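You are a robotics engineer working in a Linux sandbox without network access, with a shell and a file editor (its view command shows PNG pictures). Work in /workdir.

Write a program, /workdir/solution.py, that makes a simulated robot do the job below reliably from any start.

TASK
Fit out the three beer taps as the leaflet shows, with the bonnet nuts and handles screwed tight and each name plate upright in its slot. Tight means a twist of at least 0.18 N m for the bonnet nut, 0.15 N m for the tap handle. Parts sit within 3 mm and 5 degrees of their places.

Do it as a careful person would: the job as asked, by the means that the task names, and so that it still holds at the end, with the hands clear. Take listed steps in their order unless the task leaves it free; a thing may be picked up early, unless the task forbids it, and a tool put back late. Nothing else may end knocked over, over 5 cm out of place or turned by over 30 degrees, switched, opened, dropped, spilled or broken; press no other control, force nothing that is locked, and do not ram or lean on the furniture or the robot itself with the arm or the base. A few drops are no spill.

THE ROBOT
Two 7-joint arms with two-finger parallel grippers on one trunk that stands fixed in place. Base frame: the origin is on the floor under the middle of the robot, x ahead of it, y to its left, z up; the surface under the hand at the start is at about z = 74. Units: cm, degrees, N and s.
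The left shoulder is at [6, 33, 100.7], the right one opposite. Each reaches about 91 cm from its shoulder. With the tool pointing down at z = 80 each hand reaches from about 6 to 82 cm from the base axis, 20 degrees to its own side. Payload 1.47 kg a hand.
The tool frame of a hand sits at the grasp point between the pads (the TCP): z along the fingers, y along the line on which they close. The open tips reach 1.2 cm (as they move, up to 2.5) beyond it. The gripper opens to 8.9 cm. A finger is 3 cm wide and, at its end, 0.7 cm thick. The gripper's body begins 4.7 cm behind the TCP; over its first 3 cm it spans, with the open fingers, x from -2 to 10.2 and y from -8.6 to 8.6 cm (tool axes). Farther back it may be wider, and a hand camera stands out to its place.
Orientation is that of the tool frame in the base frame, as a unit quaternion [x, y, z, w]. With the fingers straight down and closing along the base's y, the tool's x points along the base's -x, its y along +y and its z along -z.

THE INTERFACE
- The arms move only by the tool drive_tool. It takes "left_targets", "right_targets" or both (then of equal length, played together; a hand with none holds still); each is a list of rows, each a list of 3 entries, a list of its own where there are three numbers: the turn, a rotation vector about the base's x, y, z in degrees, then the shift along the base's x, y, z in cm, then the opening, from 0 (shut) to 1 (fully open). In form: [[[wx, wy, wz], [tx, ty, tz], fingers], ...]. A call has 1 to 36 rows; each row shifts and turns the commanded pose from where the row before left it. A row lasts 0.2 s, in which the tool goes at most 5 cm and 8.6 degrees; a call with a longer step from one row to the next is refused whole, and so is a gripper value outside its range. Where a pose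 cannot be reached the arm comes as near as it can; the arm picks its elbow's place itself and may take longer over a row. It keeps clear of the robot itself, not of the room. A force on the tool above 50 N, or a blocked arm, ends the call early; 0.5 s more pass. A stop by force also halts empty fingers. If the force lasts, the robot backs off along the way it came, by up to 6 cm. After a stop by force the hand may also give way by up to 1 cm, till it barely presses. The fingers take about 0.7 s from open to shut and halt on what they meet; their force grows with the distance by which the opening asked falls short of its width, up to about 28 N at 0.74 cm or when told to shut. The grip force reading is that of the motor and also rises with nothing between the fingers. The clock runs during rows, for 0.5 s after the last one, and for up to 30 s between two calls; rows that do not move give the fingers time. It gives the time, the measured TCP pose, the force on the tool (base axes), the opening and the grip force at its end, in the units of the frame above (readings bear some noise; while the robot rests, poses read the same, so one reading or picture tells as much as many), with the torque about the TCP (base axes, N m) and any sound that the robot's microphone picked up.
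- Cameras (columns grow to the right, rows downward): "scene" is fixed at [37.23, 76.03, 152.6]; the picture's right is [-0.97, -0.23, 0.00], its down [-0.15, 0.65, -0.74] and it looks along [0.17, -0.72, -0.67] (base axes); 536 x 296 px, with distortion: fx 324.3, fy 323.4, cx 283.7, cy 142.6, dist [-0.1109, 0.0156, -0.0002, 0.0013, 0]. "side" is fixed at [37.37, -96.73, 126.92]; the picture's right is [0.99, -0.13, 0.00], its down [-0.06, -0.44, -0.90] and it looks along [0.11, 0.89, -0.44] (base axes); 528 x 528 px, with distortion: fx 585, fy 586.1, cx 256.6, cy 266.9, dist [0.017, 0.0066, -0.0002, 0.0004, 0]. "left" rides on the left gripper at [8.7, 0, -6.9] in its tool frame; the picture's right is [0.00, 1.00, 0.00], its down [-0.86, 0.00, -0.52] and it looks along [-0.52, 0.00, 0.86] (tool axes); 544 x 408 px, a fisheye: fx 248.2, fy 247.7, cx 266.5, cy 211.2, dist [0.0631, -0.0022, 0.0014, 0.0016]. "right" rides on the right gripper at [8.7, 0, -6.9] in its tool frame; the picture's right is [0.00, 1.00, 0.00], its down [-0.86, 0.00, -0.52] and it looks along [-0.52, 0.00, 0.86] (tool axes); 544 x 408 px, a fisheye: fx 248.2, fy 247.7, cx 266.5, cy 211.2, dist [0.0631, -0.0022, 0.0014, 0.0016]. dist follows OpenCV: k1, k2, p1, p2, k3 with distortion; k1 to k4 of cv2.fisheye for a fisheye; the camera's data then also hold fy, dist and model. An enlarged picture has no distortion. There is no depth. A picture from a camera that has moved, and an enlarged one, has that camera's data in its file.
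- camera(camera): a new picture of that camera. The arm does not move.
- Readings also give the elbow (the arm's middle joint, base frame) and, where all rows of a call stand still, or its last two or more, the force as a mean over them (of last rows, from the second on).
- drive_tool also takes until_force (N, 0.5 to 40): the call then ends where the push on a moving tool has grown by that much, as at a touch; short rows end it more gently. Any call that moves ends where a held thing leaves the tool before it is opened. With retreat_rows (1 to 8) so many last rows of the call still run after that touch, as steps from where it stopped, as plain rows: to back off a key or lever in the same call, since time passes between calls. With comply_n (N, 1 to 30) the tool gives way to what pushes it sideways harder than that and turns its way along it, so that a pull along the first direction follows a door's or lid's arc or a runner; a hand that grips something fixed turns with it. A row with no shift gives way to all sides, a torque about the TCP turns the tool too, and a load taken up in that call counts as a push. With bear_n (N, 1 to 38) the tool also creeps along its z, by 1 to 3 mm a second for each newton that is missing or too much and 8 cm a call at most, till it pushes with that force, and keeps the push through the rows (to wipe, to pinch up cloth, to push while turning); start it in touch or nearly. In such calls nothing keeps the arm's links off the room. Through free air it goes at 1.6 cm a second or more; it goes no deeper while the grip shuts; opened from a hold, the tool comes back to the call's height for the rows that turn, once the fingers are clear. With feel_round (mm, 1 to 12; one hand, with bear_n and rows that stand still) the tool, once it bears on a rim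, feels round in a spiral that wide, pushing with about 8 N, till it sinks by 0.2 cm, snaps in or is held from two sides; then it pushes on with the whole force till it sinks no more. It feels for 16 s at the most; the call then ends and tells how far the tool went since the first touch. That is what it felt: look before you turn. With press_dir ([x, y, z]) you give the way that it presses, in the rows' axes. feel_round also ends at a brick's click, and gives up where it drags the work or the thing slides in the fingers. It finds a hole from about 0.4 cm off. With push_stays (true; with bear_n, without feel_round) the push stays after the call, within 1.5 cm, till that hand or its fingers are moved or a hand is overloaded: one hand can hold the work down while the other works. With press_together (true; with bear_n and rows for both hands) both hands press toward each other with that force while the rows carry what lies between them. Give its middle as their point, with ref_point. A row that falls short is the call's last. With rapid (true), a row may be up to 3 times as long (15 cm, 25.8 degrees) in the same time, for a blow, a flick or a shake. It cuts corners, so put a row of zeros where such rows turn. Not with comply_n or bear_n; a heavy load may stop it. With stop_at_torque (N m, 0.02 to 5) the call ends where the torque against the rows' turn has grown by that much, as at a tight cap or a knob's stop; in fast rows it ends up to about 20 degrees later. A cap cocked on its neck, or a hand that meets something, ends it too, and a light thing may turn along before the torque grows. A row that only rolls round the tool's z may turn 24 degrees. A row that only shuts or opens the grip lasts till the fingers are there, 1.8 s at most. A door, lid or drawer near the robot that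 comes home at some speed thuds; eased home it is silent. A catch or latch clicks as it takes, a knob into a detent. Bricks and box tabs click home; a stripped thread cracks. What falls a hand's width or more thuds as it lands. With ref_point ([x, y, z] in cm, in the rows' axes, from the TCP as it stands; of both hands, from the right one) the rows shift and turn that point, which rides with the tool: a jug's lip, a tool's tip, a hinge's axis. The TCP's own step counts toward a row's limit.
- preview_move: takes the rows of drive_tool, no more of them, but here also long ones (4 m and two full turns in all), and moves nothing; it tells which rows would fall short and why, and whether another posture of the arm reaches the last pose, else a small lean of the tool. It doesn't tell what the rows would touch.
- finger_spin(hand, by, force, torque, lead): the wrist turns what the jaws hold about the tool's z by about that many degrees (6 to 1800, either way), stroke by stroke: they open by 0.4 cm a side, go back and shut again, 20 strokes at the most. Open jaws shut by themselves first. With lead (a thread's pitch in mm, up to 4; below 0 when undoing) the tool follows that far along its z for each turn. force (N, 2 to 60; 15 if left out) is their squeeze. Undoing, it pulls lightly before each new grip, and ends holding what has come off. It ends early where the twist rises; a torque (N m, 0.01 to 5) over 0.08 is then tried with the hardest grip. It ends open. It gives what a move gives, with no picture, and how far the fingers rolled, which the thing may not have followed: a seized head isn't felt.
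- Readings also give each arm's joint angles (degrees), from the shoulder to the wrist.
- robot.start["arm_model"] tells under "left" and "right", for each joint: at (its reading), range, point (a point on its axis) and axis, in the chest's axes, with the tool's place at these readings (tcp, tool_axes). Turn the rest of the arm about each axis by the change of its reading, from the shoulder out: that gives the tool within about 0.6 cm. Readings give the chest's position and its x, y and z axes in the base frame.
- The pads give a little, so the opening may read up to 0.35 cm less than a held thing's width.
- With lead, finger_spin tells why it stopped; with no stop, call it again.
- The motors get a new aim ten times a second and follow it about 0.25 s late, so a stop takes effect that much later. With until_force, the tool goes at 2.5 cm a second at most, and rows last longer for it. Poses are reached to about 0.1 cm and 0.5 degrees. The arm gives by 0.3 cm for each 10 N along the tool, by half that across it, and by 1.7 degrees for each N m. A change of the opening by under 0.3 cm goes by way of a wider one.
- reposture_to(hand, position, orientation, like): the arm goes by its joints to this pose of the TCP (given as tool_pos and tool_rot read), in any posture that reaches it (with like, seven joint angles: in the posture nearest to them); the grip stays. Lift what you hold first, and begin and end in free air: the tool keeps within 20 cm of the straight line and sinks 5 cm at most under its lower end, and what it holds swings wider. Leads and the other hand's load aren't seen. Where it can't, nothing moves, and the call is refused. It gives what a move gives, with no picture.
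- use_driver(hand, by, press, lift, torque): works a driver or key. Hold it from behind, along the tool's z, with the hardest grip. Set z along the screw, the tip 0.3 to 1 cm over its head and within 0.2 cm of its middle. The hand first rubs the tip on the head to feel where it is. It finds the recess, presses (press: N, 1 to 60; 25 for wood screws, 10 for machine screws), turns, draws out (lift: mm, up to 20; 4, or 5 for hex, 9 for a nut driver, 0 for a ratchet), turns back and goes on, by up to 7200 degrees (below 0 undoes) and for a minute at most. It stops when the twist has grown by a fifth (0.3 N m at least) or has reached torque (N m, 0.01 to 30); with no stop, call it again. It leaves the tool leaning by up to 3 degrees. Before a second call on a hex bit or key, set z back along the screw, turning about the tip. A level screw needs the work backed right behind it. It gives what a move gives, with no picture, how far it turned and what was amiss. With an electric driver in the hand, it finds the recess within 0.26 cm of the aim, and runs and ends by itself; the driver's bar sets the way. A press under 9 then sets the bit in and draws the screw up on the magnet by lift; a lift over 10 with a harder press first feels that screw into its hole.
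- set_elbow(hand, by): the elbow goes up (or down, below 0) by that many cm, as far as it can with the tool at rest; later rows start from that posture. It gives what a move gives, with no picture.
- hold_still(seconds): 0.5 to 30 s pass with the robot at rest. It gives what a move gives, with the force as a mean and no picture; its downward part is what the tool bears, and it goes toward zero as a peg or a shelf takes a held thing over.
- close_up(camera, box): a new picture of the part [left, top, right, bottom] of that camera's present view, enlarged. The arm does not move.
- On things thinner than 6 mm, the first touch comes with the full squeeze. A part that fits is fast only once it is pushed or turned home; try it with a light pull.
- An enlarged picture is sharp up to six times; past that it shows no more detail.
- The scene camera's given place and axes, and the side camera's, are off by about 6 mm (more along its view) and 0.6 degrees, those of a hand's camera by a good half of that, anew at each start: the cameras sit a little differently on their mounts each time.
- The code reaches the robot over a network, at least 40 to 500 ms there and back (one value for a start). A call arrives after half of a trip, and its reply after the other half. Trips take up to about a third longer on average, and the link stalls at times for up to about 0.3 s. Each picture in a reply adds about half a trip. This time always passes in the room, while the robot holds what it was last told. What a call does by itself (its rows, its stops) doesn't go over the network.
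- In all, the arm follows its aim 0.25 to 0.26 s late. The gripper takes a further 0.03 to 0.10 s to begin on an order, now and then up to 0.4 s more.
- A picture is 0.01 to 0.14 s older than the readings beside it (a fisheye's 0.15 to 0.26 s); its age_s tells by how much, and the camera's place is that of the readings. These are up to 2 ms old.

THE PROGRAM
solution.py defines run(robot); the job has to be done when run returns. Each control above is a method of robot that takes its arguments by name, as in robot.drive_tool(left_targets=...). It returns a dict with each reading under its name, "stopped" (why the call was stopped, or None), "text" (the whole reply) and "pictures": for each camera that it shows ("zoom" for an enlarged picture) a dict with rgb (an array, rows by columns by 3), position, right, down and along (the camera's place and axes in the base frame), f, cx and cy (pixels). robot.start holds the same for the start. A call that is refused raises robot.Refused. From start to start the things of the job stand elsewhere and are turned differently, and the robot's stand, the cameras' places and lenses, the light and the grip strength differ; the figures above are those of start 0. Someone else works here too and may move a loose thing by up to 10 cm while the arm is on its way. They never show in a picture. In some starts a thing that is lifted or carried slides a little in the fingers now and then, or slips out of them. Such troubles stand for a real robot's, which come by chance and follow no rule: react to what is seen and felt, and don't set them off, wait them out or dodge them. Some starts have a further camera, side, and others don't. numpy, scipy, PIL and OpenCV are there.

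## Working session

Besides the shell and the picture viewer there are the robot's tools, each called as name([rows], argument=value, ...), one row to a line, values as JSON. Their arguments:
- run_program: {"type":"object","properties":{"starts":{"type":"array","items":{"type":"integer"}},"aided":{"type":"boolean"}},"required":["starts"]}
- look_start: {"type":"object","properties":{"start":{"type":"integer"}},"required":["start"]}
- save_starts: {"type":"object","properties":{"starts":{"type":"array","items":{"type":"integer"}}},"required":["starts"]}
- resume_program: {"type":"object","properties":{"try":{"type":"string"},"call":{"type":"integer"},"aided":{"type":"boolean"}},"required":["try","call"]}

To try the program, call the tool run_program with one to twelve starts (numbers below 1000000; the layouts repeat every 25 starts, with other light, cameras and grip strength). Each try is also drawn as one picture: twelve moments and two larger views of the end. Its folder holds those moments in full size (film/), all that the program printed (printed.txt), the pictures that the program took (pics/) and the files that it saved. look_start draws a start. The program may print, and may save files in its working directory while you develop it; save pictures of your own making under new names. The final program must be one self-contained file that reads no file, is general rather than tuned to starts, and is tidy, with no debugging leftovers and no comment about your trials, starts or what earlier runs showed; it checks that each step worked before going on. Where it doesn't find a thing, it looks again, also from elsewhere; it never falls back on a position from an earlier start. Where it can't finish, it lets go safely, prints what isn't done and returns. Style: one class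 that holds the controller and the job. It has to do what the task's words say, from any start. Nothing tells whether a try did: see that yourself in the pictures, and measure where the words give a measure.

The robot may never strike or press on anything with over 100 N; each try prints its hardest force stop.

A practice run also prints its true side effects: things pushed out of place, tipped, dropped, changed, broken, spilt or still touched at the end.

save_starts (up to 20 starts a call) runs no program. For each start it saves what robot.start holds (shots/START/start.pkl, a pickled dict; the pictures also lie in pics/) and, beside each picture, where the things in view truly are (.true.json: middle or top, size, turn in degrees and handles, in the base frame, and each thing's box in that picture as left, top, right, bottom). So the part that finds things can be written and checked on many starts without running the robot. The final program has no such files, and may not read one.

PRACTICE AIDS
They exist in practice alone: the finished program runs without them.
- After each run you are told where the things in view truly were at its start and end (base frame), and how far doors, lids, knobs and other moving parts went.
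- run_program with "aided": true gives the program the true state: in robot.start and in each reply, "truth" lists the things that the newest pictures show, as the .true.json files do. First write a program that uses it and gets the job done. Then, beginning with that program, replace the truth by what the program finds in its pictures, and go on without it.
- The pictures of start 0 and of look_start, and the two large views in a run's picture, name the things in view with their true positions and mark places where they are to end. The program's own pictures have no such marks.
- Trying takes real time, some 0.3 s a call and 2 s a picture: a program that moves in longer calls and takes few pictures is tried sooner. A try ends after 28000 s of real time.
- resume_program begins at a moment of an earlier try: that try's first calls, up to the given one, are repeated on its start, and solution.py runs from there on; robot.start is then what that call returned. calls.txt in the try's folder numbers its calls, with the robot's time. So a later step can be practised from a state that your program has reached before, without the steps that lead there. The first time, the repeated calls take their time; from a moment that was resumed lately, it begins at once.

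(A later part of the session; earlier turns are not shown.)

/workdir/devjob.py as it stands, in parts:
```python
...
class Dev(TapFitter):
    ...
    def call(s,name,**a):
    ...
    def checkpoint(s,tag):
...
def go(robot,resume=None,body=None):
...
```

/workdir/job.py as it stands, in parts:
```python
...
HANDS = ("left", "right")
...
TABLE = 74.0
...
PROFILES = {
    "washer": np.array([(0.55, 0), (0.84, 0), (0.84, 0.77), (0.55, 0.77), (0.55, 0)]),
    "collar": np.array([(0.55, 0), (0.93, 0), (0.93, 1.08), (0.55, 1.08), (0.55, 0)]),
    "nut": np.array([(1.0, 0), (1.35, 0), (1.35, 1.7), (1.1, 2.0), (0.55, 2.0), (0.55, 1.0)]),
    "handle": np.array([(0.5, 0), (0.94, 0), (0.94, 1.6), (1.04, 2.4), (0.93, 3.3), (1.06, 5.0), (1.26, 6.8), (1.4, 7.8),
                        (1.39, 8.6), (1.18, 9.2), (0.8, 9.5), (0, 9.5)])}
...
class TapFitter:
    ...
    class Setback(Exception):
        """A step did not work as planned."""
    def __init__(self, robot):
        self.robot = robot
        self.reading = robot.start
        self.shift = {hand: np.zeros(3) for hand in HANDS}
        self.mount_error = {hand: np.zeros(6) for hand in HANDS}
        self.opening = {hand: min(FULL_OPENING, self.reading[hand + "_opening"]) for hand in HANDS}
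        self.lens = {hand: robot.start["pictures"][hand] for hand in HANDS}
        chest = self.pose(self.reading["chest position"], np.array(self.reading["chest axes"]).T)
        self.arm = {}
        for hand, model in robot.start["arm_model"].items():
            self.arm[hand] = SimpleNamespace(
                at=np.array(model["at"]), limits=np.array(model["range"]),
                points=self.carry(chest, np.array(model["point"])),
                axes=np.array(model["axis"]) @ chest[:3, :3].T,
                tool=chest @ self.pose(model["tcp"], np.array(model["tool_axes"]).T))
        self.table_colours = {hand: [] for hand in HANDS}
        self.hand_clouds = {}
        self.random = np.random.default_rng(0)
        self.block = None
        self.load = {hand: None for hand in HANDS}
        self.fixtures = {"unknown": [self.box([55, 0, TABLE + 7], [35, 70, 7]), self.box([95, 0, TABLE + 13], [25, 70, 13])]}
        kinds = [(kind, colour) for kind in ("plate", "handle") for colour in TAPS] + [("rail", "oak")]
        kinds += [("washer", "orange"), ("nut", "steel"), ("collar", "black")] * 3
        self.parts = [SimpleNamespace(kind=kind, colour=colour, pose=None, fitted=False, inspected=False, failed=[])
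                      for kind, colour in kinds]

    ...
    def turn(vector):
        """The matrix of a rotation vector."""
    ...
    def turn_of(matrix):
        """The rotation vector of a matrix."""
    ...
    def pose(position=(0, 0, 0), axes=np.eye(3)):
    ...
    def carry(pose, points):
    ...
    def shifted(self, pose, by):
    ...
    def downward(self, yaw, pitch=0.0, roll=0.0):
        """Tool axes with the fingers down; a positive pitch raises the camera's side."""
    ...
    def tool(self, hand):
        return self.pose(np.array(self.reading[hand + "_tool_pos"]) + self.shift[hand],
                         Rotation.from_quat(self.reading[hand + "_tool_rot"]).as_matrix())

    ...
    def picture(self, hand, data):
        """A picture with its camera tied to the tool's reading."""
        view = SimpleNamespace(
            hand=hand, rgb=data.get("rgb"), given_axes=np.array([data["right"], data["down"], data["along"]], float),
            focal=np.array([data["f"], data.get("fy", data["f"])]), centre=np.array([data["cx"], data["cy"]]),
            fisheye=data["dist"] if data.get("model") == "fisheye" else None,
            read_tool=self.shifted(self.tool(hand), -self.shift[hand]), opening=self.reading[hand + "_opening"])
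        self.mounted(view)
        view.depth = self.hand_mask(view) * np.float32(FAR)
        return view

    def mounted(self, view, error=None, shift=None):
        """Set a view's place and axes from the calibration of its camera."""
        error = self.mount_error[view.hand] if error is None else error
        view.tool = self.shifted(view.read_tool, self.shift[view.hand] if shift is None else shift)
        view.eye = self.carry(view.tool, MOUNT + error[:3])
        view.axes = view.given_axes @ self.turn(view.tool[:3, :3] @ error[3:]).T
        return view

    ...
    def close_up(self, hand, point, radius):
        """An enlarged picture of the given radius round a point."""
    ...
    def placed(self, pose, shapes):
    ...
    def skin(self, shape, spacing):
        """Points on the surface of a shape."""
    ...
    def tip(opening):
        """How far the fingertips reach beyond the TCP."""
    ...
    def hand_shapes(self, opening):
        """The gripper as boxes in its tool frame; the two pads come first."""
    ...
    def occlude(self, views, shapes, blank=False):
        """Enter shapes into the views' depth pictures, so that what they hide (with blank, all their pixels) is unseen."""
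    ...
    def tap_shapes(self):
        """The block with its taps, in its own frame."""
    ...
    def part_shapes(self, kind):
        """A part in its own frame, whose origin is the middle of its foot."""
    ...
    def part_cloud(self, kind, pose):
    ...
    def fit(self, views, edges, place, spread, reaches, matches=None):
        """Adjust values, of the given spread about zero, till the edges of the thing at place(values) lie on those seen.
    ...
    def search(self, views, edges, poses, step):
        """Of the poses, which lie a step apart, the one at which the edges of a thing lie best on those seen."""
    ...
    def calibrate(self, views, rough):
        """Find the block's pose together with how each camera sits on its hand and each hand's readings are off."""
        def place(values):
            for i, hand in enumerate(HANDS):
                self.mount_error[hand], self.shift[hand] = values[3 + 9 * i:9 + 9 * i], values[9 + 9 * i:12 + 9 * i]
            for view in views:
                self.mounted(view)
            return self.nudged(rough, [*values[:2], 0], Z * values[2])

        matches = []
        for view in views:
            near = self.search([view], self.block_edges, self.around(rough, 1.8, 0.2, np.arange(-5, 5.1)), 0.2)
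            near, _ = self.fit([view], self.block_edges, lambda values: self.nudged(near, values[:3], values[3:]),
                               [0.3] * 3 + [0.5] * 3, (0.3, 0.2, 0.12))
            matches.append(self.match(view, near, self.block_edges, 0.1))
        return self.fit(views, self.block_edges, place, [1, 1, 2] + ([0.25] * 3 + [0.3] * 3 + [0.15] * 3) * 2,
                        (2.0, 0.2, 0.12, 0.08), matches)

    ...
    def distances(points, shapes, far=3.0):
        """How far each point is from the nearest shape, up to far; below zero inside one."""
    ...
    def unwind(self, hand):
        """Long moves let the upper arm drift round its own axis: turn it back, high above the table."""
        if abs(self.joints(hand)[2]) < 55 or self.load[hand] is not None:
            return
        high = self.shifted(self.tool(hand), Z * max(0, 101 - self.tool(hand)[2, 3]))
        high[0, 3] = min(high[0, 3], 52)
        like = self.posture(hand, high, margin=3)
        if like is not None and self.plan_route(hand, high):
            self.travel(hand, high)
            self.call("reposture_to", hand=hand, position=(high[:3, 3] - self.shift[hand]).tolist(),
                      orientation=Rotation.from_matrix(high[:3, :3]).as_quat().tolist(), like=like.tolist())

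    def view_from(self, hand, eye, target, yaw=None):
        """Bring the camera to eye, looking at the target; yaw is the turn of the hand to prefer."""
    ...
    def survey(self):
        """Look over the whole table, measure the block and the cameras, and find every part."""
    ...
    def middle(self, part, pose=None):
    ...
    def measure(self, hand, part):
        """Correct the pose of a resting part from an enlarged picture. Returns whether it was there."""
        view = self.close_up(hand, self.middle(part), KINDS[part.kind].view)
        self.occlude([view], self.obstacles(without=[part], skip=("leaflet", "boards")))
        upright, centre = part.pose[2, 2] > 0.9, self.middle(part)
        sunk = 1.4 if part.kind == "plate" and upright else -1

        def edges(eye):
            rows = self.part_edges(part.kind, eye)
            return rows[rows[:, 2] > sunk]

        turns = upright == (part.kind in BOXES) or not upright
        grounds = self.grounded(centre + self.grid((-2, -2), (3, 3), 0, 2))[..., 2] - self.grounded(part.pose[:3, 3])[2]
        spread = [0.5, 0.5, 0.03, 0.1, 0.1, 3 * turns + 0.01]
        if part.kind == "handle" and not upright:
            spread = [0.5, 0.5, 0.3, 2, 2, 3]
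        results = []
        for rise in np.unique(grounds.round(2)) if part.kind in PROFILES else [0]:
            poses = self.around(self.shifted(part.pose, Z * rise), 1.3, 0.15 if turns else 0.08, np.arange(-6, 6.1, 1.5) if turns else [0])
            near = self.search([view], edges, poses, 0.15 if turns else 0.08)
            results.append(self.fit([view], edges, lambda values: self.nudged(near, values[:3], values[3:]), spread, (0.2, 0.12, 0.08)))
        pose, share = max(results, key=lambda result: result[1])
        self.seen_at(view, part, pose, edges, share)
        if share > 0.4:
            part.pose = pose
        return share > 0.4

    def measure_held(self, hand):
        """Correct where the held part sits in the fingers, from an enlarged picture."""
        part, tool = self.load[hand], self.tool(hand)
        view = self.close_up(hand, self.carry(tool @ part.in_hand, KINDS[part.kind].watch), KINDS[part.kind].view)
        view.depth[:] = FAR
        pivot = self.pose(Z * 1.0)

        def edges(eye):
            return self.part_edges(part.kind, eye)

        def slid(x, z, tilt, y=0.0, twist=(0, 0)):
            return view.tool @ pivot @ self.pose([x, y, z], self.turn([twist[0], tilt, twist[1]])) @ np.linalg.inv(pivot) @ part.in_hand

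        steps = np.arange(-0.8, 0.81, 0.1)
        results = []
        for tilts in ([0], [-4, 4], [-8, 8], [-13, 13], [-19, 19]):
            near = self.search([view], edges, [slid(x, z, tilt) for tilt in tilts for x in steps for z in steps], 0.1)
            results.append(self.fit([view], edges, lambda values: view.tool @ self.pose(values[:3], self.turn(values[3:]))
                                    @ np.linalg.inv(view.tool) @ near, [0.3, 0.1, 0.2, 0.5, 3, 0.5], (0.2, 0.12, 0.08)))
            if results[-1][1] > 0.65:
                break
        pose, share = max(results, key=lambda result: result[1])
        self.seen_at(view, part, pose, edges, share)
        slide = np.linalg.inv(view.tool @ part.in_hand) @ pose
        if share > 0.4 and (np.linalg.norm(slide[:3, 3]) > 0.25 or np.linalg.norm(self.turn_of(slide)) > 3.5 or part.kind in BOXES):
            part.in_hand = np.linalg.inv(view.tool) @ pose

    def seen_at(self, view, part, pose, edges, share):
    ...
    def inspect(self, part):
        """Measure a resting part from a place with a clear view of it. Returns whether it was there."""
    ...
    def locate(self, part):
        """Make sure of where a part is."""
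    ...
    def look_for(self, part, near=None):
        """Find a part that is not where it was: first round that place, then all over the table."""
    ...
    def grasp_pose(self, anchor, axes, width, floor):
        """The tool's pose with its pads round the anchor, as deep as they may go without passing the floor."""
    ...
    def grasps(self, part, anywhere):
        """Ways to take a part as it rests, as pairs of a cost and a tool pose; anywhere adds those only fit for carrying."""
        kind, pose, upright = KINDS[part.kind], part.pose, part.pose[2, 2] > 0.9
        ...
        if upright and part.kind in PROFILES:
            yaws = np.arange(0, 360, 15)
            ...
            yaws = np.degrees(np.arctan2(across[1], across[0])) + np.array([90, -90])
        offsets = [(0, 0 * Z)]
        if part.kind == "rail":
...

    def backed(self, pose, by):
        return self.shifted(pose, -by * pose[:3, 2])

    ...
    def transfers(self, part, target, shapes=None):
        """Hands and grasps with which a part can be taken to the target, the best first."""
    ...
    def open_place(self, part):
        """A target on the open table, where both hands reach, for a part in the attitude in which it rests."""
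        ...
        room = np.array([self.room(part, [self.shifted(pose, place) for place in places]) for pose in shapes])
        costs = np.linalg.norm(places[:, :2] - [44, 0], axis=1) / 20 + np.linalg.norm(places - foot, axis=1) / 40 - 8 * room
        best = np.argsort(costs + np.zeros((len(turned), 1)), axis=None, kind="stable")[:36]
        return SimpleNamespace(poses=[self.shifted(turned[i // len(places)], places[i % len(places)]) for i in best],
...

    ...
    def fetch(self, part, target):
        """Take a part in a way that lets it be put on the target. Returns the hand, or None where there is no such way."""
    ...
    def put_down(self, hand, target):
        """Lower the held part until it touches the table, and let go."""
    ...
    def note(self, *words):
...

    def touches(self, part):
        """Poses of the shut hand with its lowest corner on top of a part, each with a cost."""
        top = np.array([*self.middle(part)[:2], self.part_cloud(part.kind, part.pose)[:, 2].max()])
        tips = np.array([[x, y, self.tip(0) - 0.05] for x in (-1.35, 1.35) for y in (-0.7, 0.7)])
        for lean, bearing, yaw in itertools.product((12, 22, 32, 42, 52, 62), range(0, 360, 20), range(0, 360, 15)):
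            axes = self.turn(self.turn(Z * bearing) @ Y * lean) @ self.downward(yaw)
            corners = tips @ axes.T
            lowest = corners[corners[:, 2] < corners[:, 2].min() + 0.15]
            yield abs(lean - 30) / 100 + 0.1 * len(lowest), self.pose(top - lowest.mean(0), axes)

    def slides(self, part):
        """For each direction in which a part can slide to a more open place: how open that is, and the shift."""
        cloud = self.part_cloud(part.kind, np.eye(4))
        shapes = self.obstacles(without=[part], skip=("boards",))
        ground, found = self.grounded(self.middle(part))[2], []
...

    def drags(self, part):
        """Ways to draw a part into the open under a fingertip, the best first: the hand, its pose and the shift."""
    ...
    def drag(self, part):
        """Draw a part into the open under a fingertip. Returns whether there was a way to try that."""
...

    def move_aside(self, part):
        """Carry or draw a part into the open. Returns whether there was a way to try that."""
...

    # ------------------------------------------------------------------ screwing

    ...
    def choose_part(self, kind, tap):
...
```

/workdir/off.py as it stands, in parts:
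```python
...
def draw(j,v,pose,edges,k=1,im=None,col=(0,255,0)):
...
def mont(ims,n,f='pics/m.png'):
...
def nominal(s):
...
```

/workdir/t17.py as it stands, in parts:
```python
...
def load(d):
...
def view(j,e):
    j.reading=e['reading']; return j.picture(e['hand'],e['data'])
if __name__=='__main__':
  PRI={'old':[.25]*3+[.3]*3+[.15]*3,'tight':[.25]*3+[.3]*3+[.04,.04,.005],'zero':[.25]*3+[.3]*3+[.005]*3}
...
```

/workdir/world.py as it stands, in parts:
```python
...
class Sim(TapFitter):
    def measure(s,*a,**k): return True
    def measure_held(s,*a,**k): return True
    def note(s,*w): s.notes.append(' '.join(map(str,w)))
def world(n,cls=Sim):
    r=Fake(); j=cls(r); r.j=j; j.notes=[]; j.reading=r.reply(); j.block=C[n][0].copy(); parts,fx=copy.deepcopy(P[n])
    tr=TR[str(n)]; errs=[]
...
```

```bash
cd /workdir; python - <<'EOF'
s=open('job.py').read()
def rep(a,b,n=1):
    global s
    assert s.count(a)==n,(a,s.count(a))
    s=s.replace(a,b)
rep("        self.shift = {hand: np.zeros(3) for hand in HANDS}\n","")
rep('''        return self.pose(np.array(self.reading[hand + "_tool_pos"]) + self.shift[hand],
                         Rotation.from_quat(self.reading[hand + "_tool_rot"]).as_matrix())''','''        return self.pose(self.reading[hand + "_tool_pos"], Rotation.from_quat(self.reading[hand + "_tool_rot"]).as_matrix())''')
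rep("read_tool=self.shifted(self.tool(hand), -self.shift[hand]), opening","tool=self.tool(hand), opening")
rep('''    def mounted(self, view, error=None, shift=None):''','''    def mounted(self, view):''')
rep('''        error = self.mount_error[view.hand] if error is None else error
        view.tool = self.shifted(view.read_tool, self.shift[view.hand] if shift is None else shift)
''','''        error = self.mount_error[view.hand]
''')
rep('''"""Find the block's pose together with how each camera sits on its hand and each hand's readings are off."""''','''"""Find the block's pose together with how each camera sits on its hand."""''')
rep('''            for i, hand in enumerate(HANDS):
                self.mount_error[hand], self.shift[hand] = values[3 + 9 * i:9 + 9 * i], values[9 + 9 * i:12 + 9 * i]
''','''            self.mount_error = dict(zip(HANDS, values[3:].reshape(2, 6)))
''')
rep("([0.25] * 3 + [0.3] * 3 + [0.15] * 3) * 2","([0.2] * 3 + [0.25] * 3) * 2")
rep("position=(high[:3, 3] - self.shift[hand]).tolist()","position=high[:3, 3].tolist()")
open('job.py','w').write(s)
EOF
grep -n "self.shift\b\|self.shift\[" job.py
cat > t18.py <<'EOF'
from t17 import *
import off
ims=[]
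for d in sys.argv[1:]:
    j,log,ck=load(d); n=int(d.split('start')[1])
    j.fixtures={'taps':j.placed(ck['block'],j.tap_shapes())}
    close=[view(j,e) for e in log if e['n']<=ck['n'] and e['data'].get('model')!='fisheye']
    j.occlude(close,j.fixtures['taps'])
    j.block,share=j.calibrate(close,ck['block'])
    sh=[j.fit([v],j.block_edges,lambda x:j.block,[1],(0.08,))[1] for v in close]
    print(n,round(share,2),j.block[:2,3]-nominal(n)[:2],j.turn_of(j.block)[2].round(2),np.array(sh),j.mount_error)
    ims=[draw(j,v,j.block,j.block_edges) for v in close]
mont(ims,3)
EOF
python t18.py runs/022_start{0,1,2,14,17,20,23,5}
```

```text
0 0.64 [-0.04  0.  ] -0.02 [0.48 0.79 0.67 0.64 0.74 0.56] {'left': array([-0.03, -0.06, -0.21, -0.15,  0.06,  0.08]), 'right': array([ 0.03,  0.11, -0.13, -0.15, -0.27, -0.09])}
1 0.55 [-0.11  0.03] -0.09 [0.35 0.72 0.5  0.68 0.7  0.42] {'left': array([ 0.3 ,  0.05, -0.17, -0.18, -0.07,  0.2 ]), 'right': array([-0.03,  0.31, -0.12, -0.1 , -0.21,  0.19])}
2 0.6 [-0.1  0.1] 0.14 [0.55 0.71 0.62 0.59 0.68 0.49] {'left': array([0.03, 0.05, 0.09, 0.37, 0.21, 0.  ]), 'right': array([ 0.02,  0.28, -0.32, -0.2 ,  0.12, -0.05])}
14 0.63 [-0.07  0.02] -0.07 [0.53 0.71 0.64 0.7  0.69 0.51] {'left': array([ 0.17, -0.19, -0.25, -0.09, -0.16,  0.12]), 'right': array([-0.19, -0.28, -0.22, -0.16, -0.03,  0.08])}
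17 0.68 [-0.06 -0.  ] -0.05 [0.65 0.75 0.67 0.7  0.79 0.55] {'left': array([ 0.11, -0.02,  0.37, -0.11, -0.1 , -0.25]), 'right': array([-0.51,  0.23,  0.33,  0.12, -0.01, -0.33])}
20 0.62 [-0.09 -0.01] -0.09 [0.54 0.78 0.65 0.61 0.73 0.48] {'left': array([0.36, 0.19, 0.38, 0.12, 0.2 , 0.08]), 'right': array([-0.01, -0.32, -0.17, -0.08, -0.25,  0.01])}
23 0.64 [-0.09  0.04] -0.14 [0.49 0.72 0.64 0.74 0.73 0.55] {'left': array([ 0.05, -0.06,  0.45,  0.41,  0.19, -0.09]), 'right': array([-0.5 ,  0.4 ,  0.63,  0.07,  0.09, -0.12])}
5 0.53 [-0.12  0.1 ] -0.04 [0.46 0.66 0.5  0.39 0.72 0.48] {'left': array([ 0.16, -0.31, -0.45,  0.26, -0.83, -0.24]), 'right': array([ 0.26,  0.03, -0.38, -0.12, -0.28,  0.28])}
```

View /workdir/pics/m.png

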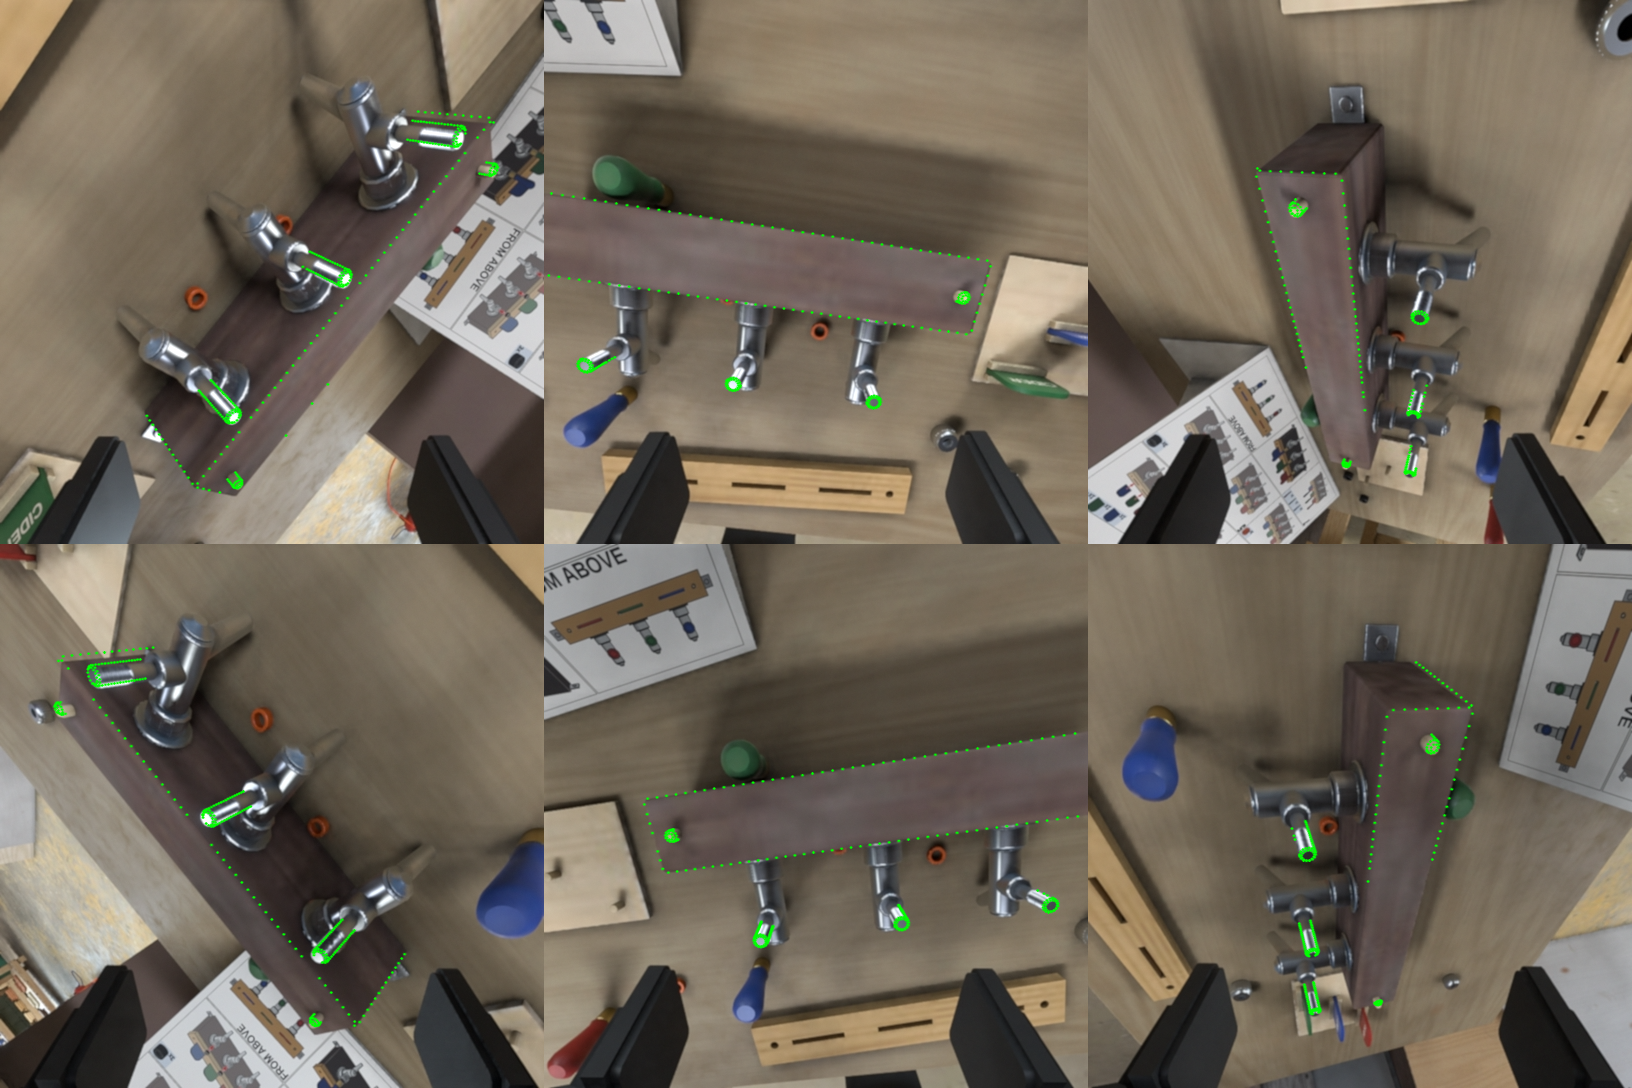

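```bash
cd /workdir; cat > ed.py <<'EOF'
class Ed:
    def __init__(s,f='/workdir/job.py'): s.f=f; s.s=open(f).read()
    def rep(s,a,b,n=1):
        assert s.s.count(a)==n,(a,s.s.count(a)); s.s=s.s.replace(a,b)
    def between(s,a,b,new):
        assert s.s.count(a)==1,(a,s.s.count(a)); i=s.s.index(a); k=s.s.index(b,i+1); s.s=s.s[:i]+new+s.s[k:]
    def __enter__(s): return s
    def __exit__(s,t,*a):
        if t is None: compile(s.s,s.f,'exec'); open(s.f,'w').write(s.s)
EOF
python - <<'EOF'
from ed import Ed
with Ed() as e:
    e.between('''        offsets = [(0, 0 * Z)]''','    def backed(','''        holds = [(0, Z * kind.hold)]
        if part.kind == "rail":
            holds += [(abs(by) / 2, Z * kind.hold + Y * by) for by in (3, -3, 6, -6) + (9, -9) * anywhere]
        elif part.kind == "handle" and anywhere:
            holds += [(abs(by) / 2, Z * (kind.hold + by)) for by in ((1.2, 2.0) if upright else (-1.5, -3, -4.5, -6.5))]
        asides = (0, 0.5, -0.5, 0.9, -0.9) if upright and part.kind in PROFILES else (0,)
        found = []
        for (cost, hold), pitch in itertools.product(holds, (0, 15, -15, 30, -30, 45, -45, 55, 65)):
            level = self.grasp_pose(self.carry(pose, hold) * Z, self.downward(0, pitch), kind.width, floor)
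            for yaw, aside in itertools.product(yaws, asides):
                grasp = self.pose(self.carry(pose, hold) * [1, 1, 0], self.turn(Z * yaw)) @ self.shifted(level, X * aside)
                found.append((cost + abs(pitch) / 12 + (pitch < 0) + 2.5 * abs(aside), grasp))
        return found

''')
    e.between('''    def touches(self, part):''','    def slides(','''    def touches(self, part):
        """Poses of the shut hand with its lowest corner or edge on top of a part, each with a cost."""
        top = np.array([*self.middle(part)[:2], self.part_cloud(part.kind, part.pose)[:, 2].max()])
        tips = np.array([[x, y, self.tip(0) - 0.05] for x in (-1.35, 1.35) for y in (-0.7, 0.7)])
        leans = [0 * Z] + [self.turn(Z * bearing) @ Y * lean for lean in (12, 22, 32, 42, 52, 62) for bearing in range(0, 360, 15)]
        for lean, yaw in itertools.product(leans, range(0, 360, 15)):
            axes = self.turn(lean) @ self.downward(yaw)
            heights = tips @ axes[2]
            lowest = tips[heights < heights.min() + 0.15]
            for aside in (0, 1, -1) if np.ptp(lowest[:, 0]) else (0,):
                yield (np.linalg.norm(lean) / 200 + 0.05 * len(lowest) + 0.15 * abs(aside),
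                       self.pose(top - axes @ (lowest.mean(0) + X * aside), axes))

''')
    e.between('''    def move_aside(self, part):''','    # ------------------------------------------------------------------ screwing','''    def is_low(self, part):
        return self.part_cloud(part.kind, part.pose)[:, 2].max() < TABLE + 4.5

    def move_aside(self, part):
        """Carry or draw a part into the open. Returns whether there was a way to try that."""
        if part.kind == "plate" and not self.is_low(part):
            return False
        self.locate(part)
        place = self.open_place(part)
        hand = self.fetch(part, place)
        if hand is not None:
            self.put_down(hand, place)
        return hand is not None or self.is_low(part) and self.drag(part)

    def free(self, part):
        """Move a part that cannot be taken to its seat, or else another one that is in the way."""
        if self.move_aside(part):
            return
        others = [other for other in self.parts if other is not part and other.pose is not None and not other.fitted]
        cloud = self.part_cloud(part.kind, part.pose)
        gaps = [self.distances(cloud, self.placed(other.pose, self.part_shapes(other.kind)), 20.0).min() for other in others]
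        near = [others[i] for i in np.argsort(gaps) if gaps[i] < 20][:6]
        for gone in [[other] for other in near] + [near]:
            poses = [other.pose for other in gone]
            for other in gone:
                other.pose = None
            helps = any(self.transfers(part, self.open_place(part))) or self.is_low(part) and any(self.drags(part))
            for other, pose in zip(gone, poses):
                other.pose = pose
            if helps and any(self.move_aside(other) for other in gone):
                return
        raise self.Setback("there is no way to take the %s" % part.kind)

''')
    e.rep('''        costs = np.linalg.norm(places[:, :2] - [44, 0], axis=1) / 20 + np.linalg.norm(places - foot, axis=1) / 40 - 8 * room
''','''        costs = np.linalg.norm(places[:, :2] - [44, 0], axis=1) / 30 + np.linalg.norm(places - foot, axis=1) / 40 - 8 * room
        if not self.is_low(part):
            costs += np.maximum(0, 26 - np.linalg.norm(places - self.block[:3, 3], axis=1)) / 4
''')
    e.between('''        steps = np.arange(-0.8, 0.81, 0.1)
        results = []''','''        pose, share = max(results, key=lambda result: result[1])
        self.seen_at(view, part, pose, edges, share)
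        slide''','''        steps = np.arange(-1.0, 1.01, 0.1)
        results = []
        for tilts in ([], [0], [-4, 4], [-8, 8], [-13, 13], [-19, 19]):
            poses = [slid(x, z, tilt) for tilt in tilts for x in steps for z in steps]
            near = self.search([view], edges, poses, 0.1) if poses else view.tool @ part.in_hand
            results.append(self.fit([view], edges, lambda values: view.tool @ self.pose(values[:3], self.turn(values[3:]))
                                    @ np.linalg.inv(view.tool) @ near, [0.3, 0.1, 0.2, 0.5, 3, 0.5], (0.2, 0.12, 0.08)))
            if results[-1][1] > 0.85:
                break
''')
EOF
sed -i 's/j.block=C\[n\]\[0\].copy(); //' world.py; sed -i 's/^def world(n,cls=Sim):/def world(n,cls=Sim):/' world.py
python - <<'EOF'
from ed import Ed
with Ed('/workdir/world.py') as e:
    e.rep("    def measure_held(","    def look_for(s,part,near=None): s.note('LOOK_FOR'); part.inspected=True\n    def measure_held(") 
    e.rep("    def note(s,*w): s.notes","    def locate(s,part):\n        if not(part.inspected or s.inspect(part)): s.note('NO_VIEW'); part.inspected=True\n    def note(s,*w): s.notes")
    e.rep("def measure(s,*a,**k): return True","def measure(s,hand,part): return True")
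EOF
(timeout 570 python t16.py 5 19 23 7 3 13 > o1.txt 2>&1 &  timeout 570 python t16.py 22 9 16 0 1 14 24 15 > o2.txt 2>&1; wait); cat o1.txt o2.txt
```

```text
5 56s sim 170 free handle [-15.85  13.4    4.7 ] | down handle [-18.  18.] | free washer [-6.05 -6.    0.4 ] | drag True [-6.1 -6. ] -> [-16.2  -3.3] 7s | free washer [-3.75  3.4   0.4 ] | drag False [-3.8  3.4] -> [-3.8  3.4] 1s | down rail [-27.  -6.] | free washer [-3.75  3.4   0.4 ] | drag True [-3.8  3.4] -> [-16.3   6.8] 2s
19 31s sim 72 free collar [ 4.25 -4.    0.5 ] | NO_VIEW | drag True [ 4.2 -4. ] -> [ 8.7 -4. ] 3s | free washer [-7.45  2.6   0.4 ] | drag True [-7.5  2.6] -> [-16.1   4.9] 3s
23 34s sim 114 free handle [-8.75 17.3   4.7 ] | down handle [-18. -21.] | free handle [-7.25  7.5   4.7 ] | down handle [-27. -21.] | free nut [ 5.15 -5.2   1.  ] | NO_VIEW | down nut [-21. -30.]
7 22s sim 66 free handle [-8.95  6.6   4.7 ] | down handle [-27. -15.]
3 19s sim 55 free collar [ 4.85 11.6   0.5 ] | down collar [-27.  -3.]
13 17s sim 21 
22 31s sim 52 free collar [-8.45  6.7   0.5 ] | drag True [-8.4  6.7] -> [-7.5  5. ] 4s | free collar [-7.45  4.97  0.5 ] | drag False [-7.5  5. ] -> [-7.5  5. ] 2s | SETBACK no free way for the left arm
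9 37s sim 135 free handle [-7.25 18.2   4.7 ] | down handle [-15.  21.] | free handle [-5.45 -3.3   4.7 ] | down handle [-15. -21.] | free collar [-6.35  6.6   0.5 ] | drag True [-6.4  6.6] -> [-13.1   4.8] 3s
16 24s sim 56 free collar [ 4.55 -3.    0.5 ] | down collar [-15. -18.]
0 18s sim 21 
1 16s sim 53 free handle [ 4.15 21.5   1.3 ] | down handle [-15.  21.]
14 32s sim 79 free handle [-6.65 18.6   4.7 ] | down handle [-24. -24.] | free washer [-9.95  2.    0.4 ] | drag True [-10.   2.] -> [-16.7   3.8] 4s
24 23s sim 61 free handle [-12.15  -4.4    4.7 ] | down handle [-15. -21.]
15 14s sim 21 
```

```bash
cd /workdir; cat > top.py <<'EOF'
from world import *
def top(j,extra=(),k=7):
    im=np.full((62*k,112*k,3),255,np.uint8); B=j.block[:3,3]
    def px(p): p=np.atleast_2d(p)-B; return np.c_[(56-p[:,1])*k,(27-p[:,0])*k].astype(np.int32)
    def dr(sh,col):
        for s in sh: cv2.polylines(im,[cv2.convexHull(px(j.skin(s,.5)))],True,col,1)
    for g in j.fixtures.values(): dr(g,(130,130,130))
    col={'rail':(0,140,200),'plate':(200,0,200),'washer':(0,120,255),'nut':(200,100,0),'collar':(0,0,0),'handle':(0,0,255)}
    for p in j.parts:
        if p.pose is not None: dr(j.placed(p.pose,j.part_shapes(p.kind)),col[p.kind])
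    for T in extra: dr(j.placed(T,j.hand_shapes(0)),(0,160,0))
    return im
if __name__=='__main__':
    import sys
    ims=[]
    for n in sys.argv[1:]:
        j=world(int(n)); im=top(j); cv2.putText(im,f'{n} {j.block[:2,3]}',(5,20),0,.6,(0,0,0)); ims.append(im)
    mont(ims,2)
EOF
python top.py 22 5 10 18 12 14
```

```text
(no output)
```

View /workdir/pics/m.png

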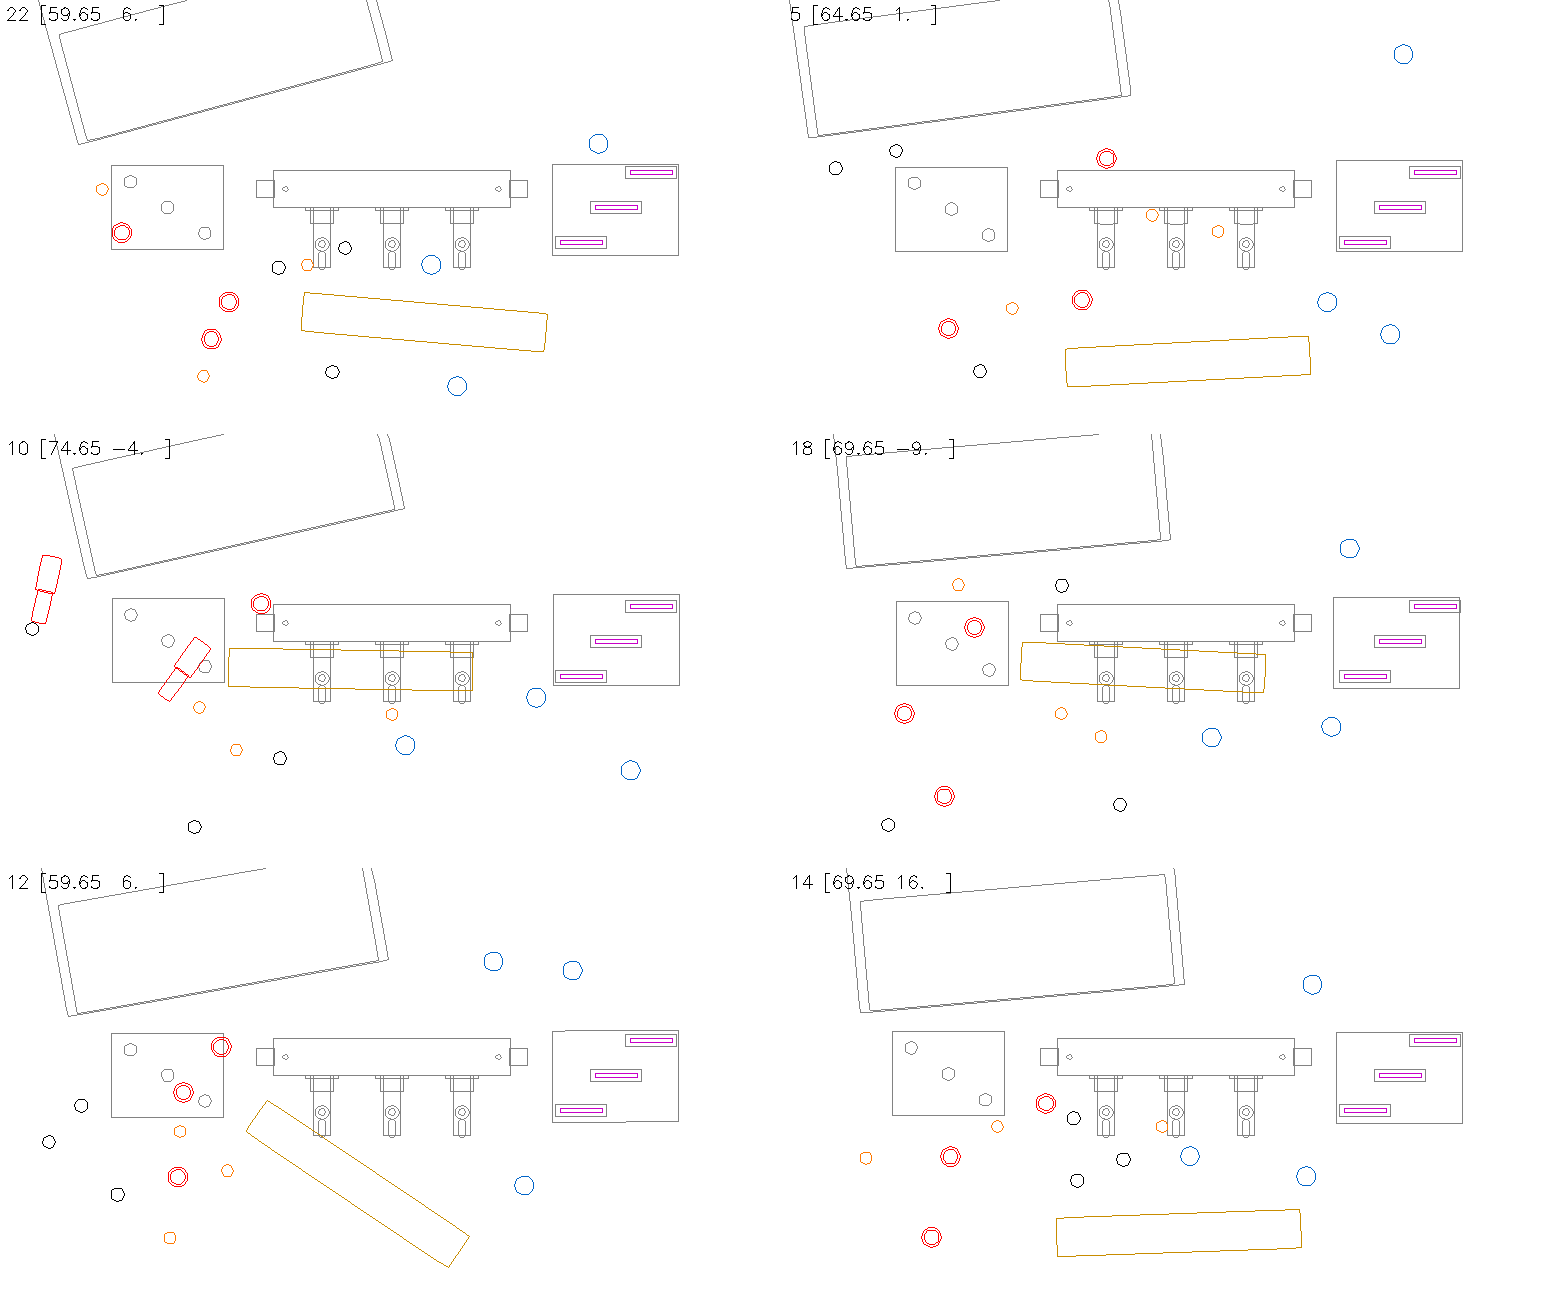

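```bash
cd /workdir; cat > solution.py <<'EOF'
import sys; sys.path.insert(0,'/workdir')
from devjob import *
def body(j):
    j.cap=120
    j.survey(); j.checkpoint('clear')
    rail=j.choose_part('rail',None)
    j.locate(rail)
    j.slides=lambda part:[(1.0,np.array([-4.0,0,0]))]
    f=j.follow
    def follow(hand,poses,opening=None,**o):
        if 'bear_n' in o:
            o['bear_n']=8
            for i in range(0,len(poses),2):
                t=j.tool(hand); f(hand,[j.shifted(t,[-.5*k,0,0]) for k in(1,2)],**o)
            return
        return f(hand,poses,opening,**o)
    j.follow=follow
    j.note('drag',j.drag(rail))
    j.follow=f
    for hand in HANDS:
        for eye in([-27,12,9],[-27,-4,9],[-16,27,14]):
            if j.view_from(hand,j.carry(j.block,eye),j.carry(j.block,[-10,10 if eye[1]>0 else 0,2])):
                j.call('hold_still',seconds=.5); j.close_up(hand,j.carry(j.block,[-10,10 if eye[1]>0 else 0,2]),4)
        break
def run(robot): go(robot,body=body)
EOF
```

```text
(no output)
```

run_program(starts=[18,10], aided=true)

```text
start 18: the program ran to its end; ended at 159 s after 62 calls; force stops 2, the hardest at 64 N; side effects: none; picture: runs/023_start18/film.png
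truly, at the start (base frame, cm): slotted oak rail middle [63.3, -4.3, 74.8], turned -93.0 degrees; ball washer middle [75.1, 22.1, 74.4], turned 102.0 degrees; lever collar middle [40.8, 32.1, 74.5], turned 81.0 degrees; name plate middle [72.0, -46.0, 77.6], turned -90.0 degrees; ball washer middle [56.7, 7.4, 74.4], turned 154.0 degrees; lever collar middle [43.7, -1.0, 74.5], turned 153.0 degrees; name plate middle [62.0, -36.0, 77.6], turned -90.0 degrees; ball washer middle [53.4, 1.7, 74.4], turned -72.0 degrees; lever collar middle [75.0, 7.3, 74.5], turned -53.0 degrees; name plate middle [67.0, -41.0, 77.6], turned -90.0 degrees; bonnet nut middle [54.8, -31.2, 75.0], turned 16.0 degrees; tap handle middle [69.0, 19.8, 79.6], turned 176.0 degrees; bonnet nut middle [80.3, -33.8, 75.0], turned 15.0 degrees; tap handle middle [44.9, 24.1, 78.7], turned -138.0 degrees; bonnet nut middle [53.3, -14.1, 75.0], turned 15.0 degrees; tap handle middle [56.7, 29.8, 78.7], turned -88.0 degrees
truly, at the end (base frame, cm): slotted oak rail middle [62.1, -4.2, 74.8], turned -90.0 degrees; ball washer middle [75.1, 22.1, 74.4], turned 102.0 degrees; lever collar middle [40.8, 32.1, 74.5], turned 81.0 degrees; name plate middle [72.0, -46.0, 77.6], turned -90.0 degrees; ball washer middle [56.7, 7.4, 74.4], turned 154.0 degrees; lever collar middle [43.7, -1.0, 74.5], turned 153.0 degrees; name plate middle [62.0, -36.0, 77.6], turned -90.0 degrees; ball washer middle [53.4, 1.7, 74.4], turned -72.0 degrees; lever collar middle [75.0, 7.3, 74.5], turned -53.0 degrees; name plate middle [67.0, -41.0, 77.6], turned -90.0 degrees; bonnet nut middle [54.8, -31.2, 75.0], turned 16.0 degrees; tap handle middle [69.0, 19.8, 79.6], turned 176.0 degrees; bonnet nut middle [80.3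, -33.8, 75.0], turned 15.0 degrees; tap handle middle [44.9, 24.1, 78.7], turned -138.0 degrees; bonnet nut middle [53.3, -14.1, 75.0], turned 15.0 degrees; tap handle middle [56.7, 29.8, 78.7], turned -88.0 degrees

start 10: the program ran to its end; ended at 178 s after 76 calls; force stops 0; side effects: none; picture: runs/023_start10/film.png
truly, at the start (base frame, cm): slotted oak rail middle [68.0, 1.9, 74.8], turned 89.0 degrees; ball washer middle [61.6, -4.0, 74.4], turned -26.0 degrees; lever collar middle [45.5, 24.2, 74.5], turned 31.0 degrees; name plate middle [77.0, -41.0, 77.6], turned -90.0 degrees; ball washer middle [56.5, 18.2, 74.4], turned 132.0 degrees; lever collar middle [55.3, 12.0, 74.5], turned -13.0 degrees; name plate middle [67.0, -31.0, 77.6], turned -90.0 degrees; ball washer middle [62.6, 23.5, 74.4], turned -153.0 degrees; lever collar middle [73.8, 47.4, 74.5], turned -127.0 degrees; name plate middle [72.0, -36.0, 77.6], turned -90.0 degrees; bonnet nut middle [57.2, -5.9, 75.0], turned -6.0 degrees; tap handle middle [67.9, 25.8, 76.1], turned 52.0 degrees; bonnet nut middle [53.6, -38.1, 75.0], turned 9.0 degrees; tap handle middle [77.4, 14.7, 78.7], turned -161.0 degrees; bonnet nut middle [64.0, -24.6, 75.0], turned 64.0 degrees; tap handle middle [79.4, 45.5, 75.2], turned 73.0 degrees
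truly, at the end (base frame, cm): slotted oak rail middle [67.1, 2.0, 74.8], turned 90.0 degrees; ball washer middle [61.6, -4.0, 74.4], turned -26.0 degrees; lever collar middle [45.5, 24.2, 74.5], turned 31.0 degrees; name plate middle [77.0, -41.0, 77.6], turned -90.0 degrees; ball washer middle [56.5, 18.2, 74.4], turned 132.0 degrees; lever collar middle [55.3, 12.0, 74.5], turned -13.0 degrees; name plate middle [67.0, -31.0, 77.6], turned -90.0 degrees; ball washer middle [62.6, 23.5, 74.4], turned -153.0 degrees; lever collar middle [73.8, 47.4, 74.5], turned -127.0 degrees; name plate middle [72.0, -36.0, 77.6], turned -90.0 degrees; bonnet nut middle [57.2, -5.9, 75.0], turned -6.0 degrees; tap handle middle [67.9, 25.8, 76.1], turned 52.0 degrees; bonnet nut middle [53.6, -38.1, 75.0], turned 9.0 degrees; tap handle middle [77.4, 14.7, 78.7], turned -161.0 degrees; bonnet nut middle [64.0, -24.6, 75.0], turned 64.0 degrees; tap handle middle [79.4, 45.5, 75.2], turned 73.0 degrees
```

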